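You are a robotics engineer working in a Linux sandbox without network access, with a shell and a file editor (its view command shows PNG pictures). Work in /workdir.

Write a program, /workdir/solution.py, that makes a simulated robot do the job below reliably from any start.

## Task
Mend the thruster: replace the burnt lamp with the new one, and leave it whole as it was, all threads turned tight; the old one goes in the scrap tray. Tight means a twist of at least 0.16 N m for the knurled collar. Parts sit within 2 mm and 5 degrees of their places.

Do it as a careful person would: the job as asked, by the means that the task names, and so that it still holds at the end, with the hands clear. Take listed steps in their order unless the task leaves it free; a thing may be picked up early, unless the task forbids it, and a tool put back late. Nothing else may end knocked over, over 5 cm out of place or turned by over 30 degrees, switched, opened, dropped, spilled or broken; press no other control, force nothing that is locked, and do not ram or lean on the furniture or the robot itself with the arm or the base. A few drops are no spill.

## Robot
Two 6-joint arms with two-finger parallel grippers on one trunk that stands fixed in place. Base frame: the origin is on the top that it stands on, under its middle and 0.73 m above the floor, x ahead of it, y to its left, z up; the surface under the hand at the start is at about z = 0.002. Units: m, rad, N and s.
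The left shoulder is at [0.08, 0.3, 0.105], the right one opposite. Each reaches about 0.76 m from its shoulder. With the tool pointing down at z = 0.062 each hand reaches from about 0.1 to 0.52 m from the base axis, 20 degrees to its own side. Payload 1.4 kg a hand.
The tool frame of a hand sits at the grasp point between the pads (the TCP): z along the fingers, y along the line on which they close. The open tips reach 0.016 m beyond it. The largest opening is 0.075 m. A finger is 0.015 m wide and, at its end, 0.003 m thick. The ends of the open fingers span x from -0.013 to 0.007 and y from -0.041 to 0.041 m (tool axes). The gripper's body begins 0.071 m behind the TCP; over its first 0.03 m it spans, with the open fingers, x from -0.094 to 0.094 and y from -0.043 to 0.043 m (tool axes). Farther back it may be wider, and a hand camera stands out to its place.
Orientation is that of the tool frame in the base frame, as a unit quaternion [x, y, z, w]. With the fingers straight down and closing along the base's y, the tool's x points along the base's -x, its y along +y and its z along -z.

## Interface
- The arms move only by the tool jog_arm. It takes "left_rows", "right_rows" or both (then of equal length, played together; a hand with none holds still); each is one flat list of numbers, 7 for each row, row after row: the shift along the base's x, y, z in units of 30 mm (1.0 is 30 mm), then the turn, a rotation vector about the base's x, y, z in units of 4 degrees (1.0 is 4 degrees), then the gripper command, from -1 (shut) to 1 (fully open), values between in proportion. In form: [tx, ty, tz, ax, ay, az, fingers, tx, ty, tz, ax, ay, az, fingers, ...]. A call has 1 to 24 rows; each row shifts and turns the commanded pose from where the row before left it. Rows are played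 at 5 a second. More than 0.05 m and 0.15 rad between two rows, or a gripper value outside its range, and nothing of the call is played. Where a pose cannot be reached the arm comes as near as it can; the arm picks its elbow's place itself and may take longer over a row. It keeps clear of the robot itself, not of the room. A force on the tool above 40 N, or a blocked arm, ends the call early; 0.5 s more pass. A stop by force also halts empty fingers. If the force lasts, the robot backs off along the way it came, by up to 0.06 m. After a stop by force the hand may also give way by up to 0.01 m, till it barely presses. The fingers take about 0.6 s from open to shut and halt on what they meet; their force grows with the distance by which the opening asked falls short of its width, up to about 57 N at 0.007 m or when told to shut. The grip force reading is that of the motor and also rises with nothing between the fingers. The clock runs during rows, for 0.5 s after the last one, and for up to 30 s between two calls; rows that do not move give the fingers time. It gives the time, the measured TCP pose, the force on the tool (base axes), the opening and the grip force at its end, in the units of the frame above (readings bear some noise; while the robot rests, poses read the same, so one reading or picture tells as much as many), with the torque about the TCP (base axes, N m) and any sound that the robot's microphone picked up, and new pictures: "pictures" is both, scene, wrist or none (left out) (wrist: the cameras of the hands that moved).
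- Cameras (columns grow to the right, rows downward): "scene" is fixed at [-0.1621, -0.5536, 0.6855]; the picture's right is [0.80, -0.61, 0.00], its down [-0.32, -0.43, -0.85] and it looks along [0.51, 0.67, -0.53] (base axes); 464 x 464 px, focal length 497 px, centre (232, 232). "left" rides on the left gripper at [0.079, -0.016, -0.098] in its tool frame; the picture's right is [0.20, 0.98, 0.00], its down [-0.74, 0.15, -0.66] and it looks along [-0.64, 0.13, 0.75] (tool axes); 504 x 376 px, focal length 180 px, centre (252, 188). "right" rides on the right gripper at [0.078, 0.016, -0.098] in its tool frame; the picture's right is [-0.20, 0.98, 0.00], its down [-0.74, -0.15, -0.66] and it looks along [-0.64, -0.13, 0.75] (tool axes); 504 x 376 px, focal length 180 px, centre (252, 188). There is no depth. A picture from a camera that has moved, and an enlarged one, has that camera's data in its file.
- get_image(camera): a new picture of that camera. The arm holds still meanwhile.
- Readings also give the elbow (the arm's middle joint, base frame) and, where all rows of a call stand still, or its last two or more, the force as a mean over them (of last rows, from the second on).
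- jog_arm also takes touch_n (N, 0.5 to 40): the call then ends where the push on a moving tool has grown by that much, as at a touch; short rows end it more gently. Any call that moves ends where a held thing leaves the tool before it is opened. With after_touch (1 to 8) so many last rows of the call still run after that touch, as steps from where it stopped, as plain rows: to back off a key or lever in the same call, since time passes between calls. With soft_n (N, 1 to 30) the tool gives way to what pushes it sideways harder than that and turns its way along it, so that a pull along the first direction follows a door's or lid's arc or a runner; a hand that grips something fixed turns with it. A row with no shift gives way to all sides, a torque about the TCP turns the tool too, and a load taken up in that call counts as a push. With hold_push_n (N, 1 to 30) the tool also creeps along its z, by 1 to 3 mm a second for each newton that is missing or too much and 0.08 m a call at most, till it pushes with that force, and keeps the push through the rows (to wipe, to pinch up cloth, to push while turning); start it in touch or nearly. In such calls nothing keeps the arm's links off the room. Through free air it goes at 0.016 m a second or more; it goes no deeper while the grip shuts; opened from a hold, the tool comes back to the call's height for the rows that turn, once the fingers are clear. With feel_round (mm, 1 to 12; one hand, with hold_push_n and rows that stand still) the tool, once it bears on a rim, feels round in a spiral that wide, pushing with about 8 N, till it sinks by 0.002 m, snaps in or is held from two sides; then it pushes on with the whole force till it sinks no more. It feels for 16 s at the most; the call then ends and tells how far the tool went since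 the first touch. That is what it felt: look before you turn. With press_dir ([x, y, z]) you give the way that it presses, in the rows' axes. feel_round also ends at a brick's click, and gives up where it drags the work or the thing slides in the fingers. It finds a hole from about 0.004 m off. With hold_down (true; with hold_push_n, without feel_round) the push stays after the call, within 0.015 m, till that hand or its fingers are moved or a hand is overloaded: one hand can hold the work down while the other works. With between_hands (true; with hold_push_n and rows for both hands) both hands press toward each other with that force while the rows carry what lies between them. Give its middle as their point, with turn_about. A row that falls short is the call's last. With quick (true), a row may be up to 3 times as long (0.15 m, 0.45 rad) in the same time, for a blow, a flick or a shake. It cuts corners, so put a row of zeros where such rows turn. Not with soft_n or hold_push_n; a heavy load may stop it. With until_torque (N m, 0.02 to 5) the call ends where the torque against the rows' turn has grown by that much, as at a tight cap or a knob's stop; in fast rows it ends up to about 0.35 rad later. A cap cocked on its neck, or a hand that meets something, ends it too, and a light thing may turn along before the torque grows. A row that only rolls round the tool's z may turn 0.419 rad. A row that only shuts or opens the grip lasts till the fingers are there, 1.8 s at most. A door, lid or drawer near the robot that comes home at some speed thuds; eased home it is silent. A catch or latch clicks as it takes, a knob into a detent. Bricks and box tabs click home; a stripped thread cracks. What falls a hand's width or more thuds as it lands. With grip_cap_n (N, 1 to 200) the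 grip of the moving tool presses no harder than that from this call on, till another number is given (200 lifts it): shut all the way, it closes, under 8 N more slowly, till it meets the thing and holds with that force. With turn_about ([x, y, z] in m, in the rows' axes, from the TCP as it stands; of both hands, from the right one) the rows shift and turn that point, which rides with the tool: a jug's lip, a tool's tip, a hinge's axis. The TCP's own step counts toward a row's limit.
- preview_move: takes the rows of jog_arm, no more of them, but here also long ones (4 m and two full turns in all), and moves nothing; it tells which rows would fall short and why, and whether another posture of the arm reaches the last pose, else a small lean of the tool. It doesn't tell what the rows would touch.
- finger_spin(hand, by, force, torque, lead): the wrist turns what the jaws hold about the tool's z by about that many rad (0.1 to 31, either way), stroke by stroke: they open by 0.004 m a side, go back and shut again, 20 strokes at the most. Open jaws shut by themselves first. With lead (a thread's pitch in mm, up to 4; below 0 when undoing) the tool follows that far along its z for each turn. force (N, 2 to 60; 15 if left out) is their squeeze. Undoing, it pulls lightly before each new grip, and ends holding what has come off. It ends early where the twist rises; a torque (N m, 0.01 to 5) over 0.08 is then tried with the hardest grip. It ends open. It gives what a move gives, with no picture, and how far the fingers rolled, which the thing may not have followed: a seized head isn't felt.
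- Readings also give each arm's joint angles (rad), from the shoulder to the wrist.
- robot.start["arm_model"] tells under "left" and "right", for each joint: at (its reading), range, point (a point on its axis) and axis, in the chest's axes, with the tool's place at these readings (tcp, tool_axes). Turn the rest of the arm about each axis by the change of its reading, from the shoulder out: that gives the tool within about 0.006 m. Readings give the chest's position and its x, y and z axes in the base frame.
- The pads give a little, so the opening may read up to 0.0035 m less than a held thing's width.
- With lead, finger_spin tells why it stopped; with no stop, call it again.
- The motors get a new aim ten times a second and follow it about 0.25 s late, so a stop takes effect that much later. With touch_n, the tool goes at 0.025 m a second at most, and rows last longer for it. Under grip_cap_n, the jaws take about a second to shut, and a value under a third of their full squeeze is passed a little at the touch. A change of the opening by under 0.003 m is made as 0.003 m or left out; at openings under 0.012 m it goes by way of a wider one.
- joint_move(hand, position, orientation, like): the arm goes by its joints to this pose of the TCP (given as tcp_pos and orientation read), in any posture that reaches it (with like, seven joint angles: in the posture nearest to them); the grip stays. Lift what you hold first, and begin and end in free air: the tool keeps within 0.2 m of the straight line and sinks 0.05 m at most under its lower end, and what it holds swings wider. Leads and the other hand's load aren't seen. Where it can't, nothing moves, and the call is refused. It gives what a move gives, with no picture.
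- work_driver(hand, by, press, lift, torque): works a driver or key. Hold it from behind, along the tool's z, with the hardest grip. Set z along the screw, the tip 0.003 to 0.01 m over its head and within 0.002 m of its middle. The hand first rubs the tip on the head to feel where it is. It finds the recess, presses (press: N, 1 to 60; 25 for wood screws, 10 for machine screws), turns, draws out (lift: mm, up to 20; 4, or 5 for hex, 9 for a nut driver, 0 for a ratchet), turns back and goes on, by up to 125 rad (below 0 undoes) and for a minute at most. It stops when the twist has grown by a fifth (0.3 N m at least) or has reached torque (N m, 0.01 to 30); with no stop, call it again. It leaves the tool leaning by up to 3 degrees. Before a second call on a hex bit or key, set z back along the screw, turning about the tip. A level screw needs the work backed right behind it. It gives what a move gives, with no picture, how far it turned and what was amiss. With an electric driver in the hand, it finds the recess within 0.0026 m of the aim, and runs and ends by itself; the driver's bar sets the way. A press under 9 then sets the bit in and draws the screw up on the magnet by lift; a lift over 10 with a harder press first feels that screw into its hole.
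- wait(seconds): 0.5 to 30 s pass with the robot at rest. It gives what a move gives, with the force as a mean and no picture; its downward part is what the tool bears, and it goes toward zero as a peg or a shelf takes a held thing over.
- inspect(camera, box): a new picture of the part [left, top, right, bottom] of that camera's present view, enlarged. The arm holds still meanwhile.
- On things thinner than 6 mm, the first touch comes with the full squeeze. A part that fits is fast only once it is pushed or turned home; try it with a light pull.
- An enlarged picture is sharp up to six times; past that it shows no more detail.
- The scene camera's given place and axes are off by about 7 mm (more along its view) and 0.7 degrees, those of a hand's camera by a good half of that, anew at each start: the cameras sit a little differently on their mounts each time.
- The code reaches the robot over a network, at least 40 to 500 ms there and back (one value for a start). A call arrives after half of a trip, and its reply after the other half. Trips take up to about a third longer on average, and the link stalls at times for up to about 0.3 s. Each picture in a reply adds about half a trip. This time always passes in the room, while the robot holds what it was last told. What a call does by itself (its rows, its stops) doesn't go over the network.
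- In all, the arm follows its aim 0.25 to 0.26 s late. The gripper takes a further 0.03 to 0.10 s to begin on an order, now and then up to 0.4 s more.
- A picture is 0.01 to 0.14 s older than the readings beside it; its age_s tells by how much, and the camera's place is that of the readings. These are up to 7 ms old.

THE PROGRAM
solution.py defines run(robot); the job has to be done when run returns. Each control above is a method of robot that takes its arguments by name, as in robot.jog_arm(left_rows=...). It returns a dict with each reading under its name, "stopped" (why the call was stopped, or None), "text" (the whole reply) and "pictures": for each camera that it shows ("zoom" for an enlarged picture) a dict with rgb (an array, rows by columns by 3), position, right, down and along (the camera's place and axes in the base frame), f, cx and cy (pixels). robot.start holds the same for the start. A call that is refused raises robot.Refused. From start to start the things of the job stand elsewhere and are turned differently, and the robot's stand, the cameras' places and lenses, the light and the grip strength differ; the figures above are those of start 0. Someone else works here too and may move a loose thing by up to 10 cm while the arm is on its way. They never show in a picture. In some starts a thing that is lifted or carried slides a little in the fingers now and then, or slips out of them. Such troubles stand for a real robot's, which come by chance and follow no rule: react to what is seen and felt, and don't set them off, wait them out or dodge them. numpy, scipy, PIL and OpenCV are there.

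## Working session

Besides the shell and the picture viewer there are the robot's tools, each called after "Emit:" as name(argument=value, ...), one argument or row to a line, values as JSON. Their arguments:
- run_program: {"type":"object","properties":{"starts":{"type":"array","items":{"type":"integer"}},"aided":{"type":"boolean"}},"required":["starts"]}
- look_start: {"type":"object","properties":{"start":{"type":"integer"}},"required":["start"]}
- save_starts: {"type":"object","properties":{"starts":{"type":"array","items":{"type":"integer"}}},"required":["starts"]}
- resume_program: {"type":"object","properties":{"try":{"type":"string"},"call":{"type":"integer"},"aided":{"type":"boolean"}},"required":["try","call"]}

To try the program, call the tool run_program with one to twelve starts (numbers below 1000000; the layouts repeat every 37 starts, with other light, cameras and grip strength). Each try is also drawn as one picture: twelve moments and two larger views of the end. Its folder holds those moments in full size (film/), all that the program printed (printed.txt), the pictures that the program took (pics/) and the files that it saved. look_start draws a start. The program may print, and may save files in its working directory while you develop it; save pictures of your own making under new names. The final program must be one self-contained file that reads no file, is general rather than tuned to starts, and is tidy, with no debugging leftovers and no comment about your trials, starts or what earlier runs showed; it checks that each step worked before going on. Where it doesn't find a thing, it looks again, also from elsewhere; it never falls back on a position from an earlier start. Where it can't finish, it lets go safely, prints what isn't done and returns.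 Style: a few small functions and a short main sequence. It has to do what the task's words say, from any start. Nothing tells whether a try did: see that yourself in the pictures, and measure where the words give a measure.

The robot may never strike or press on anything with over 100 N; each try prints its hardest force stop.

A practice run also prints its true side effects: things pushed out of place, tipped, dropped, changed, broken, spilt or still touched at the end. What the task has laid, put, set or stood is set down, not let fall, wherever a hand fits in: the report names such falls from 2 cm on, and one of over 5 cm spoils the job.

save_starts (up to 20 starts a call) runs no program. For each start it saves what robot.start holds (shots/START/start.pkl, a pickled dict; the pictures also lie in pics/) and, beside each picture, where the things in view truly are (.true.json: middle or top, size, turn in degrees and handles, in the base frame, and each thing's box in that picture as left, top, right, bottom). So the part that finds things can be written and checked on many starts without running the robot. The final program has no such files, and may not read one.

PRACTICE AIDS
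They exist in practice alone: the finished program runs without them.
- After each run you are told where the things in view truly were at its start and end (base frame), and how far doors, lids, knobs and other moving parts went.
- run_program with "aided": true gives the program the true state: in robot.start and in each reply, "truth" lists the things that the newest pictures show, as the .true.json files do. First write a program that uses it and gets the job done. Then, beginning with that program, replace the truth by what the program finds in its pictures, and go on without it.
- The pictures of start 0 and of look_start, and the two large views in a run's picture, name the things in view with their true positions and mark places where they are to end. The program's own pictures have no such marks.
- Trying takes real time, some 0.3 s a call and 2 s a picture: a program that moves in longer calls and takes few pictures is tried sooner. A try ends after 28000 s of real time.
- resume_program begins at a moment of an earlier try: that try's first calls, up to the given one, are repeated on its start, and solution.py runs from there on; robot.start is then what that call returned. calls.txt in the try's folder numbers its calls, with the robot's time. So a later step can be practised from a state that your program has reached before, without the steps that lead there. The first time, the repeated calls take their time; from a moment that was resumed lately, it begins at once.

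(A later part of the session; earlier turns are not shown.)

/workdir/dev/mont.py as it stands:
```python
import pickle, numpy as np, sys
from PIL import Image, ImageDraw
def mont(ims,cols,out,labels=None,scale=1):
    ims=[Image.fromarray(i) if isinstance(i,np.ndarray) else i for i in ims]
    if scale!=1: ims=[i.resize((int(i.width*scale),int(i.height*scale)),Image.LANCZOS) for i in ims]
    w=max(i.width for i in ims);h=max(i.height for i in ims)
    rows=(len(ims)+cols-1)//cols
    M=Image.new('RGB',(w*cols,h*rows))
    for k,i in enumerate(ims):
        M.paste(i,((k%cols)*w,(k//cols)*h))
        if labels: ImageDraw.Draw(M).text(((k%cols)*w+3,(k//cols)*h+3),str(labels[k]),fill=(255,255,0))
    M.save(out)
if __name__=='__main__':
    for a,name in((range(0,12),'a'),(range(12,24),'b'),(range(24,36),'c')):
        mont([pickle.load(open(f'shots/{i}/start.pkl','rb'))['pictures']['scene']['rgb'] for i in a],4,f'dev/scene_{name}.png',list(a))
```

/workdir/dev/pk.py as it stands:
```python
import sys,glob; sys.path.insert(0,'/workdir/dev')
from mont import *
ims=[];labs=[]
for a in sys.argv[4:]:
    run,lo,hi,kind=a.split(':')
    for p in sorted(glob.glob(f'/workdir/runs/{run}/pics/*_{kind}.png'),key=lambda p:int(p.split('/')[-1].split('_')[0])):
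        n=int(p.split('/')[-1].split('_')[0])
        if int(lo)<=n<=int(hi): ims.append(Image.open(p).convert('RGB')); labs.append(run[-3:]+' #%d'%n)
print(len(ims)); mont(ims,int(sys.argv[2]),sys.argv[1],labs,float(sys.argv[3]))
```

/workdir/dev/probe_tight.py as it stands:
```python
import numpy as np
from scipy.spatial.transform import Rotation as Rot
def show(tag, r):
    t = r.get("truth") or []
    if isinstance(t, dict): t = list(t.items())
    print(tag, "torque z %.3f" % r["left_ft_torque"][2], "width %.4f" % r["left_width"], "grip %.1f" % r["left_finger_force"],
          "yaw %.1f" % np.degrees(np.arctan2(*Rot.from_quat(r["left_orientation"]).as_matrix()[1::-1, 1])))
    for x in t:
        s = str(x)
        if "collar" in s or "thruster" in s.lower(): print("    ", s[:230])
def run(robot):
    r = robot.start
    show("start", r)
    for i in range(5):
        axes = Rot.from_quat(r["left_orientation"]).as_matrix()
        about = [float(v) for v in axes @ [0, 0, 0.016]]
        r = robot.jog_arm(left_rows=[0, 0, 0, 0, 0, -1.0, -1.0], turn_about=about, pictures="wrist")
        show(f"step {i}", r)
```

View /workdir/dev/m4.png

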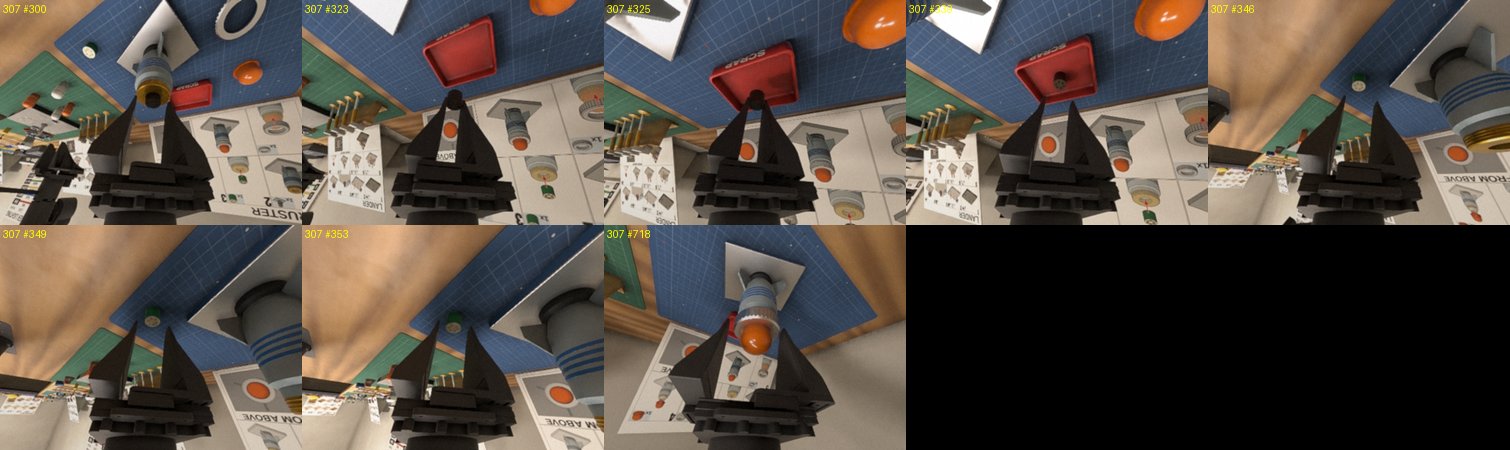

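View /workdir/dev/m5.png

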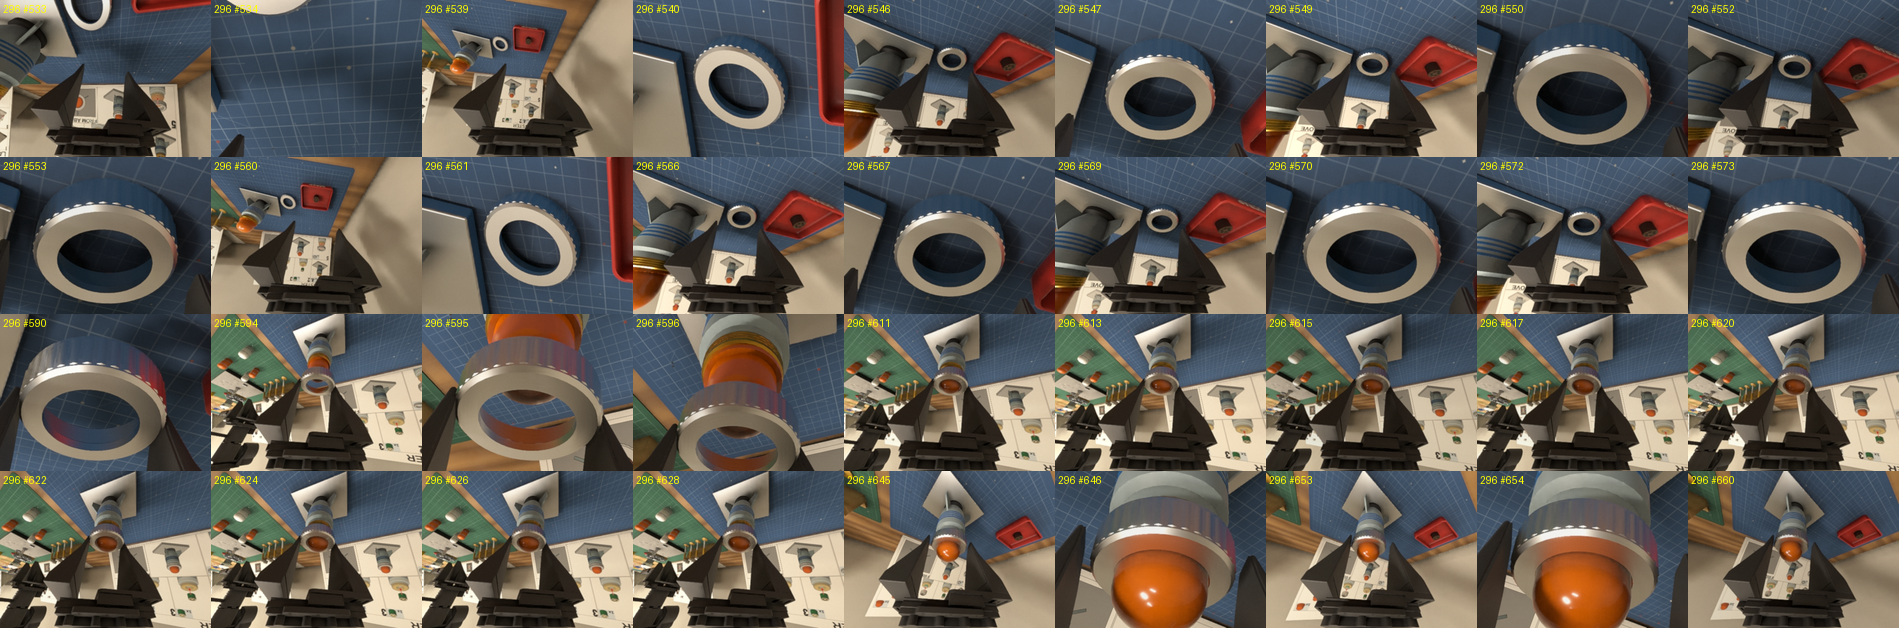

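```bash
cd /workdir; python3 dev/pk.py dev/m4.png 3 1.2 066_start296:549:549:left 066_start296:552:552:left 066_start296:572:572:left; sed -n 505,545p runs/066_start296/calls.txt | tr '\n' ';'; echo; tail -26 runs/066_start302/calls.txt | tr '\n' ';'; echo;  tail -22 runs/066_start296/calls.txt | tr '\n' ';'; cat dev/wrap.py
```

```text
3
505 621.0 s inspect;506 622.6 s jog_arm;507 624.1 s jog_arm;508 625.8 s jog_arm;509 628.0 s jog_arm;510 630.0 s jog_arm;511 631.0 s jog_arm;512 631.1 s get_image;513 631.8 s inspect;514 633.2 s preview_move;515 635.4 s jog_arm;516 637.4 s jog_arm;517 638.8 s jog_arm;518 638.9 s get_image;519 639.4 s inspect;520 641.3 s jog_arm;521 641.4 s get_image;522 642.0 s inspect;523 643.9 s jog_arm;524 644.0 s get_image;525 644.5 s inspect;526 645.9 s jog_arm;527 649.2 s jog_arm;528 650.0 s jog_arm;529 650.8 s jog_arm;530 651.6 s jog_arm;531 652.4 s jog_arm;532 653.2 s jog_arm;533 654.0 s jog_arm;534 654.8 s jog_arm;535 655.6 s jog_arm;536 656.4 s jog_arm;537 657.2 s jog_arm;538 658.0 s jog_arm;539 658.8 s jog_arm;540 659.6 s jog_arm;541 659.7 s inspect;542 662.4 s jog_arm;543 664.6 s jog_arm;544 665.6 s jog_arm;545 665.7 s get_image;
714 837.4 s jog_arm;715 838.2 s jog_arm;716 839.0 s jog_arm;717 839.8 s jog_arm;718 840.7 s jog_arm;719 841.5 s jog_arm;720 842.3 s jog_arm;721 843.1 s jog_arm;722 844.0 s jog_arm;723 844.8 s jog_arm;724 845.8 s jog_arm;725 846.6 s jog_arm;726 847.4 s jog_arm;727 848.2 s jog_arm;728 849.0 s jog_arm;729 849.9 s jog_arm;730 850.7 s jog_arm;731 852.0 s jog_arm;732 852.9 s jog_arm;733 853.7 s jog_arm;734 854.5 s jog_arm;735 856.5 s jog_arm;736 858.8 s jog_arm;737 860.2 s jog_arm;738 861.7 s jog_arm;739 862.7 s jog_arm;
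691 855.1 s jog_arm;692 855.9 s jog_arm;693 856.7 s jog_arm;694 857.5 s jog_arm;695 858.4 s jog_arm;696 859.2 s jog_arm;697 860.0 s jog_arm;698 860.9 s jog_arm;699 861.7 s jog_arm;700 862.5 s jog_arm;701 863.3 s jog_arm;702 864.1 s jog_arm;703 864.9 s jog_arm;704 865.7 s jog_arm;705 866.5 s jog_arm;706 867.3 s jog_arm;707 868.0 s jog_arm;708 869.6 s jog_arm;709 871.9 s jog_arm;710 873.5 s jog_arm;711 874.9 s jog_arm;712 875.9 s jog_arm;"""dev-only: runs prog with logging"""
import sys, pickle, time, copy, functools, numpy as np
sys.path.insert(0,'/workdir/dev')
import prog as P
np.set_printoptions(precision=1,suppress=True,linewidth=250)
KNOWN={}; F=None; LOG=[]; LOOKS=[]; S=type('S',(),dict(drops=0,dropped=None,n=0,truth=None,bench=None,last=None,states={},trace=None))
def out(*a): print(f'[{S.n}]',*a,file=F,flush=True)
def mm(p): return np.round(np.asarray(p)*1e3,1)
def truth(*names):
    return ' '.join(f"{t['name']}{t['centre']}y{t['yaw']:.0f}t{t['tilt']}" for t in S.truth or [] if 'centre' in t and any(n in t['name'] for n in names))
def tname(n): return {'new lamp':'lamp','neck':'body'}.get(n,n)
class Spy:
    def __init__(s,robot): s.robot=robot; s.start=robot.start; s.Refused=robot.Refused; S.truth=robot.start.get('truth')
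    def __getattr__(s,name):
        def call(**kw):
            b=S.bench
            if name=='jog_arm' and S.drops and b and b.held and b.hand.held_width and b.held in S.which and 'until_torque' not in kw and not(b.held=='collar' and 'collar' in b.stack):
                n=len(kw['left_rows'])//7; hit=np.nonzero(S.rng.random(n)<S.p)[0]
                if len(hit):
                    S.drops-=1; j=2*(b.hand.width+.008)/.075-1
                    kw['left_rows']=kw['left_rows'][:7*hit[0]+7]+[0,0,0,0,0,0,j]*2+[0,0,0,0,0,0,-1]*5
                    kw['left_rows']=kw['left_rows'][-7*24:]
                    r=s.robot.jog_arm(**kw); S.n+=1; out('  !! DROP',b.held,'from',mm(r['left_tcp_pos']),'neck',mm(b.place('neck')),r['left_width']); S.dropped=b.held; return r
            r=getattr(s.robot,name)(**kw); S.n+=1; S.last=r
            if name=='preview_move':
                if 'fall short' in r['text']: out('  !! preview',r['text'][:150])
                return r
            if r.get('truth'): S.truth=r['truth']; KNOWN.update({t['name']:t for t in S.truth if 'centre' in t})
            S.elbow=max(getattr(S,'elbow',0),r.get('left_elbow',[0,0])[1])
            ex=[l for l in r['text'].split('\n') if l and not l.startswith(('t:','left_','right_','chest','left joints allow','right joints allow','head pan','truth')) and 'times; it has' not in l and not l.startswith(('hardest press','stops so far')) and l!='taken']
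            if ex or r['stopped']: out(f'  !! {name}:',r['stopped'] or '',*ex, 'w',r['left_width'])
            if S.trace is not None and name=='jog_arm': S.trace.append(r)
            return r
        return call
def hook(owner,name):
    def deco(f):
        orig=getattr(owner,name); setattr(owner,name,lambda *a,**k:f(orig,*a,**k))
    return deco
@hook(P,'fit_part')
def _(o,view,profile,guesses,reach,others,loose):
    T,sc=o(view,profile,guesses,reach,others,loose); b=S.bench; guess=guesses[0]
    LOG.append(dict(n=S.n,name=S.name,view=view,guess=guess,guesses=guesses,reach=reach,others=others,loose=loose,T=T,sc=sc,held=b.held,tool=b.hand.pose,width=b.hand.width,truth=S.truth))
    extra=''
    if b.held==S.name: H=np.linalg.inv(b.hand.pose)@T; extra=f'hold{mm(H[:3,3])}{np.degrees(np.arcsin(H[:2,2]))}'
    out(f'   fit {S.name} {mm(T[:3,3])}',f'd{mm(T[:3,3]-guess[:3,3])}' if len(guesses)==1 else f'x{len(guesses)}',f'tilt{np.degrees(P.tilt(T)):.0f}@{np.degrees(np.arctan2(T[1,2],T[0,2])):.0f}' if loose else '',f'sc{sc:.2f}',extra); return T,sc
@hook(P,'right_way_round')
def _(o,view,name,pose):
    r=o(view,name,pose)
    if r is not pose: out('   !! flipped')
    return r
@hook(P,'set_down')
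def _(o,b,place,spin,lean=None):
    out('   set_down',mm(place),round(np.degrees(spin)),lean and round(np.degrees(lean))); return o(b,place,spin,lean)
@hook(P,'grasp_across')
def _(o,b,name):
    g=o(b,name); out('   grasp across',mm(g[:3,3]),'z',g[:3,2].round(2),'ease',mm(b.ease(g)),'fingers',mm(b.finger_room(name,g)),'endwise' if abs(g[:3,1]@b.at[name][:3,2])>.9 else '',truth(tname(name))); return g
@hook(P.Bench,'measure')
def _(o,b,name,*a,**k): S.name=name; return o(b,name,*a,**k)
@hook(P.Hand,'look')
def _(o,h):
    before=h.pose; v=o(h); d=P.gap(before,h.pose); LOOKS.append(dict(n=S.n,view=v,truth=S.truth,q=h.q,bias=h.bias,origin=h.origin))
    if not v.sure or np.abs(d[:3]).max()>0.004: out('   look',v.sure,mm(d[:3]),np.degrees(d[3:]),'bias',np.degrees(h.bias))
    return v
@hook(P.Hand,'find_eye')
def _(o,h,s): e=o(h,s); out('   eye',None if e is None else mm(e-P.CAMERA_AT)); return e
@hook(P,'tray_in')
def _(o,v): e=o(v); out('   tray',None if e is None else mm(e[:3,3]),'' if e is None else round(np.degrees(np.arctan2(e[1,0],e[0,0])))); return e
@hook(P.Bench,'best_spin')
def _(o,b,p):
    s=o(b,p)
    if p[2]<0.05: out('   spin',round(np.degrees(s)),'at',mm(p),'ease',mm(b.ease(b.hand.stance(p+P.UP*.005,s))))
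    return s
@hook(P.Hand,'steer')
def _(o,h,pose,*a,**k):
    S.trace=[]; left=o(h,pose,*a,**k); tr,S.trace=S.trace,None; t=[]
    for r in tr[-12:]:
        e=mm(h.arm.pose(h.arm.joints(P.frame(r['left_tcp_pos'],P.Rot.from_quat(r['left_orientation']).as_matrix()),h.q)+h.bias)[:3,3]-pose[:3,3]); t.append(f"({e[0]},{e[1]},{e[2]}|{r['left_force'][2]:.0f})")
    out('   steer',len(tr),'left',mm(left),*t); return left
@hook(P.Hand,'settle')
def _(o,h,pose,*a,**k):
    S.trace=[]; first=mm(h.pose[:3,3]-pose[:3,3]); o(h,pose,*a,**k); tr,S.trace=S.trace,None; t=[]
    if len(tr)<5: return
    for r in tr:
        e=mm(h.arm.pose(h.arm.joints(P.frame(r['left_tcp_pos'],P.Rot.from_quat(r['left_orientation']).as_matrix()),h.q)+h.bias)[:3,3]-pose[:3,3]); t.append(f"({e[0]},{e[1]},{e[2]}|{r['left_force'][2]:.0f})")
    out('   settle',len(tr),first,*t,np.degrees(P.gap(h.pose,pose)[3:]))
@hook(P,'nip_up')
def _(o,b,span,idle,tw):
    S.trace=[]; ok=o(b,span,idle,tw); tr,S.trace=S.trace,None
    out('   nip',ok,'idle',round(idle,2),*[r['left_ft_torque'][2] for r in tr],truth('collar','body')); return ok
for fn in('shut_on','let_go'):
    @hook(P,fn)
    def _(o,b,*a,fn=fn,**k):
        name=b.held or a[0]; T=b.hand.torque; o(b,*a,**k); out(f'  {fn} {name} w{b.hand.width} T{T}',truth(tname(name),*(['body'] if name=='collar' else [])))
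def state(b):
    return dict(n=S.n,bench={k:copy.deepcopy(v) for k,v in b.__dict__.items() if k!='hand'},hand={k:copy.deepcopy(v) for k,v in b.hand.__dict__.items() if k!='robot'})
def topple(b,name,times=1,twist=0):
    """dev only: lays a part on its side (or upside down) and forgets it"""
    h=b.hand; part=P.PARTS[name]; out('TOPPLE',name,times)
    for k in range(times):
        T=b.at[name]; axis=T[:3,2]; mid=b.place(name)+axis*min(part.profile[:,1].max()/2,.012); mid[2]=max(mid[2],.014)
        gs=[h.stance(mid,s,l)@P.frame([.012*max(-l,0),0,.005]) for s in np.radians(range(-120,121,10)) for l in np.radians([-40,40])]
        ups=np.array([h.stance(mid,0,l)[2,:3] for l in np.radians([-40,40])])
        g=max((g for g in gs if abs(axis@g[:3,1])<.1),key=lambda g:200*min(b.ease(g),.008)-min(ups@g[:3,:3].T@axis))
        out('   dev grasp ease',mm(b.ease(g)))
        P.close_in(b,name,g); P.shut_on(b,name); P.lift(b)
        lean=max(np.radians([-40,40]),key=lambda l:P.tilt(h.stance(mid,0,l)@b.hold))
        if name in('dome','collar') and k==0: lean*=1.2 if name=='collar' else 1.05
        sp=b.free_spots(); sp=sp[::len(sp)//40+1]
        last=k==times-1
        lay=lambda p,s:b.carrying(P.resting(part,p,(h.stance(p,s,lean)@b.hold)[:3,:3])[:3,3],s,lean)
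        spins=np.radians([twist] if last and twist is not None and lean>0 else [-90,90])
        p,s=max(((p,s) for p in sp for s in spins),key=lambda x:10*min(b.ease(lay(*x)),.01)+(0 if last else min(b.ease(h.stance(x[0]+P.UP*.008,x[1],-np.clip(lean,-.69,.69))),.01)))
        P.hover(b,p); P.set_down(b,p,s,lean)
        if name not in b.at: b.search(name)
    out('TOPPLED',truth(tname(name))); b.lose(name)
@hook(P.Bench,'search')
def _(o,b,name):
    try: o(b,name)
    finally:
        if getattr(S,'first_truth',None): S.first_truth(b)
        out('  !! searched',name,mm(b.place(name)) if name in b.at else None,round(np.degrees(P.tilt(b.at[name]))) if name in b.at else '',truth(tname(name)))
@hook(P.Bench,'search_thruster')
def _(o,b):
    try: o(b)
    finally: out('  !! searched thruster',mm(b.place('neck')),truth('body'))
FULL={'collar':'knurled collar','dome':'thruster dome','cage':'vane cage','new lamp':'lamp','burnt lamp':'burnt lamp'}
def drop_trials(b,names,radii=(.03,.08),spread=np.pi):
    """dev only: lets parts fall beside the thruster and has the program fetch them"""
    h=b.hand; gone=set(); rng=np.random.default_rng()
    for k,name in enumerate(names):
        if name in gone: continue
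        def let_fall(b):
            o=b.place('neck')[:2]-h.shoulder; a=np.arctan2(o[1],o[0])+rng.uniform(-spread,spread); r=rng.uniform(*radii); p=b.place('neck')*[1,1,0]+[r*np.cos(a),r*np.sin(a),P.TRAVEL_Z]
            h.travel(h.stance(p)); b.held=None; h.grip(h.width+.013); b.lose(name); KNOWN.pop(FULL[name],None)
        try:
            P.carry(b,name,let_fall); S.states[20+k]=state(b); out('DROPPED',20+k,name); n0=S.n; first=[]
            def first_truth(b):
                t=KNOWN.get(FULL[name]); body=KNOWN['thruster body']
                if t and not first: first.append(f"r{P.apart(t['centre'],body['centre'])*1e3:.0f} {t['centre']} t{t['tilt']}")
            S.first_truth=first_truth
            try: P.carry(b,name,P.park); res='ok'
            except (P.Trouble,P.Missed) as e:
                res=f'FAIL {e}'; gone.add(name)
                if b.held: h.grip(h.width+.013); b.held=None
                h.move(h.overhead(h.pose),.012)
            first_truth(b); t=KNOWN.get(FULL[name],{}); body=KNOWN['thruster body']
            out('TRIAL',20+k,name,*first,'->',res,f'calls {n0}+{S.n-n0}','end tilt',t.get('tilt'),'body',body['centre'][:2],body['yaw'],body['tilt'])
        except (P.Trouble,P.Missed) as e: out('TRIAL setup failed',name,e); return
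        finally: S.first_truth=None
def tray_trials(b,trials):
    """dev only: puts parts beside the tray (standing, lying along its wall, or let fall) and has the program fetch them"""
    h=b.hand; gone=set(); rng=np.random.default_rng()
    for k,(name,how) in enumerate(trials):
        if name in gone: continue
        part=P.PARTS[name]
        def berths(g):
            B=[(P.apply(b.tray,[sx*(.05+g),t*.025,0])*[1,1,0]+P.UP*P.MAT_Z,b.tray[:3,0]*sx) for sx in(-1,1) for t in(-1,0,1)]
            B+=[(P.apply(b.tray,[t*.03,sy*(.04+g),0])*[1,1,0]+P.UP*P.MAT_Z,b.tray[:3,1]*sy) for sy in(-1,1) for t in(-1,0,1)]
            B=[x for x in B if .2<P.apart(x[0],h.shoulder)<.4 and P.apart(x[0],b.place('neck'))>.11 and all(P.apart(x[0],b.place(o))>.06 for o in b.lying() if o!=name)]
            return [B[i] for i in rng.permutation(len(B))]
        def spin_for(p,d):
            o=p[:2]-h.shoulder; return (np.arctan2(d[1],d[0])-np.arctan2(o[1],o[0])+np.pi/2)%np.pi-np.pi/2
        def put(b):
            B=berths(part.radius+(.002 if how=='stand' else .012))
            if not B: raise P.Trouble('no berth')
            if how=='stand':
                p,n=max(B,key=lambda x:min(b.ease(h.stance(x[0]+P.UP*.005,spin_for(*x))),.01)); P.hover(b,p); P.set_down(b,p,spin_for(p,n))
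            else:
                p,n=B[0]; h.travel(h.stance(p+P.UP*.11,spin_for(p,n),P.LEAN+rng.uniform(0,.4))); b.held=None; h.grip(h.width+.013)
            b.lose(name); KNOWN.pop(FULL[name],None)
        def lay():
            if name not in b.at: b.search(name)
            mid=b.place(name)+P.UP*.01; mid[2]=max(mid[2],.014)
            g=max((h.stance(mid,s,l)@P.frame([.012*max(-l,0),0,.005]) for s in np.radians(range(-120,121,10)) for l in np.radians([-40,40])),key=lambda g:min(b.ease(g),.008))
            P.close_in(b,name,g); P.shut_on(b,name); P.lift(b)
            lean=max(np.radians([-40,40]),key=lambda l:P.tilt(h.stance(mid,0,l)@b.hold))
            pose=lambda p,s:b.carrying(P.resting(part,p,(h.stance(p,s,lean)@b.hold)[:3,:3])[:3,3],s,lean)
            C=[(p,spin_for(p,np.cross(P.UP,n))) for p,n in berths(part.radius+.007)]
            if not C: raise P.Trouble('no berth')
            p,s=max(C,key=lambda x:min(b.ease(pose(*x)),.01)); P.hover(b,p)
            orig=h.grip; h.grip=lambda w,force=20:orig(h.width+.005,force)
            try: P.set_down(b,p,s,lean)
            finally: del h.grip
            b.lose(name); KNOWN.pop(FULL[name],None)
        try:
            lay() if how=='lie' else P.carry(b,name,put)
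            S.states[20+k]=state(b); out('PUT',20+k,name,how); n0=S.n; first=[]; tray=KNOWN['scrap tray']
            def first_truth(b):
                t=KNOWN.get(FULL[name]); tr=KNOWN['scrap tray']
                if t and not first:
                    a=np.radians(tr['yaw']); d=np.subtract(t['centre'],tr['centre'])[:2]; l=np.abs([d[0]*np.cos(a)+d[1]*np.sin(a),d[1]*np.cos(a)-d[0]*np.sin(a)])-[.05,.04]
                    first.append(f"gap{(l.max()-part.radius)*1e3:.0f} t{t['tilt']}")
            S.first_truth=first_truth
            try: P.carry(b,name,P.park); res='ok'
            except (P.Trouble,P.Missed) as e:
                res=f'FAIL {e}'; gone.add(name)
                if b.held: h.grip(h.width+.013); b.held=None
                h.move(h.overhead(h.pose),.012)
            first_truth(b); t=KNOWN.get(FULL[name],{}); b.search_tray(); now=KNOWN['scrap tray']
            out('TRIAL',20+k,name,how,*first,'->',res,f'calls {n0}+{S.n-n0}','end tilt',t.get('tilt'),'tray moved',mm(P.apart(now['centre'],tray['centre'])),now['yaw']-tray['yaw'])
        except (P.Trouble,P.Missed) as e:
            out('TRIAL setup failed',name,how,e)
            if b.held: P.park(b)
        finally: S.first_truth=None
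def shove(b):
    """dev only: pretends that the thruster stood elsewhere"""
    a=np.random.default_rng().uniform(0,6.28); b.move_thruster(b.place('neck')+.04*np.array([np.cos(a),np.sin(a),0])); out('SHOVED')
def run(robot,resume=None,stop=None,then=None,before={},drops=0,p=1/150,which=tuple(P.PARTS)):
    """resume=(run folder, step number)"""
    global F
    S.drops,S.p,S.which,S.rng=drops,p,which,np.random.default_rng()
    F=open('trace.txt','w'); spy=Spy(robot); t0=time.time(); steps=list(P.STEPS); first=0; LOG.clear(); LOOKS.clear(); KNOWN.clear(); S.n=0; S.states={}; S.elbow=0
    def staged(i,st):
        def go(b,*a):
            S.bench=b; S.states[i]=state(b); out(f'STEP {i}',st[0],f'real {time.time()-t0:.0f}s',truth('body'))
            if i in before: before[i](b); S.states[i+10]=state(b); out(f'STEP {i+10}')
            return st[1](b,*a)
        return (st[0],go,*st[2:])
    Bench,Hand=P.Bench,P.Hand
    if resume:
        first=resume[1]%10 if resume[1]<20 else 4; d=pickle.load(open(f'/workdir/runs/{resume[0]}/states.pkl','rb'))[resume[1]]; S.n=d['n']
        h=Hand.__new__(Hand); h.held_width=0; h.__dict__.update(d['hand']); h.robot=spy; h.arm.used=np.array([1,1,0,1,1,1,1],bool); h.read(robot.start)
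        b=Bench(h); b.__dict__.update(d['bench']); P.Hand=lambda r:h; P.Bench=lambda h:b; S.bench=b
    P.STEPS=[staged(i,s) for i,s in enumerate(steps)][first:stop]
    try:
        if then: then(S.bench)
        else: P.run(spy)
        out('END',f'real {time.time()-t0:.0f}s','elbow',S.elbow,'corner',mm(S.bench.corners()),truth('body','lamp','cage','dome','collar','tray'))
    finally:
        P.STEPS=steps; P.Bench,P.Hand=Bench,Hand
        pickle.dump(S.states,open('states.pkl','wb')); pickle.dump(LOG,open('fits.pkl','wb')); pickle.dump(LOOKS,open('looks.pkl','wb'))
```

View /workdir/dev/m4.png

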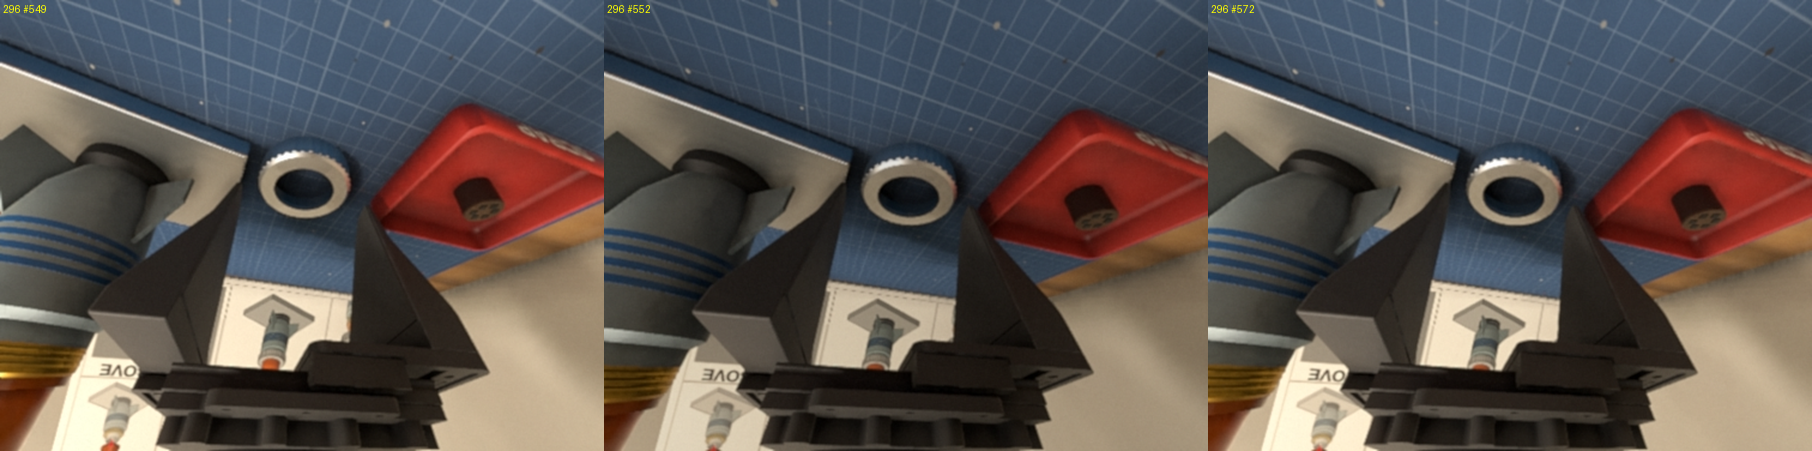

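```bash
cd /workdir; cat > solution.py <<'E'
import numpy as np
from scipy.spatial.transform import Rotation as Rot
def show(tag, r):
    yaws = {x["name"].split()[-1]: x.get("yaw") for x in r.get("truth") or [] if x["name"] in ("knurled collar", "thruster body")}
    print(tag, "twist %.2f" % r["left_ft_torque"][2], "width %.4f" % r["left_width"], yaws)
def run(robot):
    r = robot.start
    show("start", r)
    for i in range(5):
        about = [float(v) for v in Rot.from_quat(r["left_orientation"]).as_matrix() @ [0, 0, 0.016]]
        r = robot.jog_arm(left_rows=[0, 0, 0, 0, 0, -1.0, -1.0], turn_about=about, pictures="wrist")
        show(f"step {i}", r)
E
```

```text
(no output)
```

Emit:
resume_program(
  try="066_start302",
  call=734,
  aided=true,
)

```text
start 302: the program ran to its end; ended at 859 s after 5 calls; force stops 0; side effects: ep collar is still touched; picture: runs/067_start302/film.png
truly, at the start (base frame, m): thruster body middle [0.409, 0.114, 0.058], turned -71.0 degrees; lamp middle [0.306, 0.143, 0.012], turned -130.0 degrees; thruster dome middle [0.409, 0.114, 0.132], turned -71.0 degrees; knurled collar middle [0.409, 0.114, 0.114], turned -71.0 degrees; scrap top [0.3, 0.283, 0.006], turned -90.0 degrees; landing leg middle [0.441, -0.263, 0.044], turned 180.0 degrees; landing leg middle [0.441, -0.219, 0.044], turned -180.0 degrees; white fuel tank middle [0.34, -0.262, 0.024], turned -90.0 degrees; scrap tray middle [0.3, 0.283, 0.013], turned -90.0 degrees; landing leg middle [0.441, -0.175, 0.044], turned -180.0 degrees; orange fuel tank middle [0.34, -0.202, 0.024], turned -90.0 degrees; moon base middle [0.37, -0.412, 0.037], turned -90.0 degrees; orange fuel tank middle [0.27, -0.262, 0.024], turned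 -90.0 degrees; landing leg middle [0.441, -0.131, 0.044], turned -180.0 degrees; leaflet middle [0.644, 0.183, 0.133], turned -90.0 degrees; leaflet middle [0.644, -0.442, 0.133], turned -90.0 degrees
truly, at the end (base frame, m): thruster body middle [0.402, 0.131, 0.059], turned -102.0 degrees; thruster dome middle [0.403, 0.131, 0.132], turned -111.0 degrees; knurled collar middle [0.403, 0.131, 0.115], turned -105.0 degrees; burnt lamp middle [0.301, 0.285, 0.016], turned -47.0 degrees; scrap top [0.3, 0.283, 0.006], turned -90.0 degrees; landing leg middle [0.441, -0.263, 0.044], turned 180.0 degrees; landing leg middle [0.441, -0.219, 0.044], turned -180.0 degrees; white fuel tank middle [0.34, -0.262, 0.024], turned -90.0 degrees; landing leg middle [0.441, -0.175, 0.044], turned -180.0 degrees; orange fuel tank middle [0.34, -0.202, 0.024], turned -90.0 degrees; moon base middle [0.37, -0.412, 0.037], turned -90.0 degrees; orange fuel tank middle [0.27, -0.262, 0.024], turned -90.0 degrees; landing leg middle [0.441, -0.131, 0.044], turned -180.0 degrees; scrap tray middle [0.3, 0.283, 0.013], turned -90.0 degrees; white fuel tank middle [0.28, -0.137, 0.024], turned -90.0 degrees; leaflet middle [0.644, 0.183, 0.133], turned -90.0 degrees
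start twist 0.49 width 0.0536 {'body': -82.0, 'collar': -85.0}
step 0 twist 0.35 width 0.0536 {'body': -86.0, 'collar': -89.0}
step 1 twist 0.35 width 0.0536 {'body': -90.0, 'collar': -93.0}
step 2 twist -0.01 width 0.0536 {'body': -95.0, 'collar': -98.0}
step 3 twist 0.31 width 0.0536 {'body': -98.0, 'collar': -101.0}
step 4 twist 0.22 width 0.0536 {'body': -102.0, 'collar': -105.0}
```

Emit:
resume_program(
  try="066_start296",
  call=707,
  aided=true,
)

```text
start 296: the program ran to its end; ended at 872 s after 5 calls; force stops 1, the hardest at 40 N; side effects: ep collar is still touched; picture: runs/068_start296/film.png
truly, at the start (base frame, m): thruster body middle [0.353, 0.081, 0.058], turned -97.0 degrees; lamp middle [0.339, -0.018, 0.012], turned 142.0 degrees; thruster dome middle [0.353, 0.081, 0.132], turned -97.0 degrees; knurled collar middle [0.353, 0.081, 0.114], turned -97.0 degrees; scrap top [0.3, 0.283, 0.006], turned -90.0 degrees; landing leg middle [0.441, -0.263, 0.044], turned 180.0 degrees; landing leg middle [0.441, -0.219, 0.044], turned -180.0 degrees; white fuel tank middle [0.34, -0.262, 0.024], turned -90.0 degrees; orange fuel tank middle [0.34, -0.202, 0.024], turned -90.0 degrees; scrap tray middle [0.3, 0.283, 0.013], turned -90.0 degrees; landing leg middle [0.441, -0.175, 0.044], turned -180.0 degrees; moon base middle [0.37, -0.412, 0.037], turned -90.0 degrees; orange fuel tank middle [0.27, -0.262, 0.024], turned -90.0 degrees; landing leg middle [0.441, -0.131, 0.044], turned -180.0 degrees; leaflet middle [0.64, 0.198, 0.133], turned -89.0 degrees; leaflet middle [0.644, -0.442, 0.133], turned -90.0 degrees
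truly, at the end (base frame, m): thruster body middle [0.352, 0.084, 0.058], turned -105.0 degrees; thruster dome middle [0.352, 0.084, 0.132], turned -94.0 degrees; knurled collar middle [0.352, 0.084, 0.114], turned -85.0 degrees; burnt lamp middle [0.3, 0.284, 0.016], turned -64.0 degrees; scrap top [0.3, 0.283, 0.006], turned -90.0 degrees; landing leg middle [0.441, -0.263, 0.044], turned 180.0 degrees; landing leg middle [0.441, -0.219, 0.044], turned -180.0 degrees; white fuel tank middle [0.34, -0.262, 0.024], turned -90.0 degrees; orange fuel tank middle [0.34, -0.202, 0.024], turned -90.0 degrees; landing leg middle [0.441, -0.175, 0.044], turned -180.0 degrees; moon base middle [0.37, -0.412, 0.037], turned -90.0 degrees; orange fuel tank middle [0.27, -0.262, 0.024], turned -90.0 degrees; landing leg middle [0.441, -0.131, 0.044], turned -180.0 degrees; white fuel tank middle [0.28, -0.137, 0.024], turned -90.0 degrees; scrap tray middle [0.3, 0.283, 0.013], turned -90.0 degrees; leaflet middle [0.644, -0.442, 0.133], turned -90.0 degrees
start twist 0.49 width 0.0541 {'body': -102.0, 'collar': -82.0}
step 0 twist 0.61 width 0.0542 {'body': -104.0, 'collar': -84.0}
step 1 twist 0.46 width 0.0543 {'body': -104.0, 'collar': -84.0}
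step 2 twist 0.32 width 0.0541 {'body': -104.0, 'collar': -84.0}
step 3 twist 0.34 width 0.0536 {'body': -104.0, 'collar': -84.0}
step 4 twist 0.55 width 0.0536 {'body': -105.0, 'collar': -85.0}
```

```bash
cd /workdir; cp solution.py dev/probe_tight.py; cp dev/prog_064.py solution.py; md5sum solution.py runs/066_start312/solution.py
```

```text
e78fc36486585b264261b549caa4b139  solution.py
e78fc36486585b264261b549caa4b139  runs/066_start312/solution.py
```

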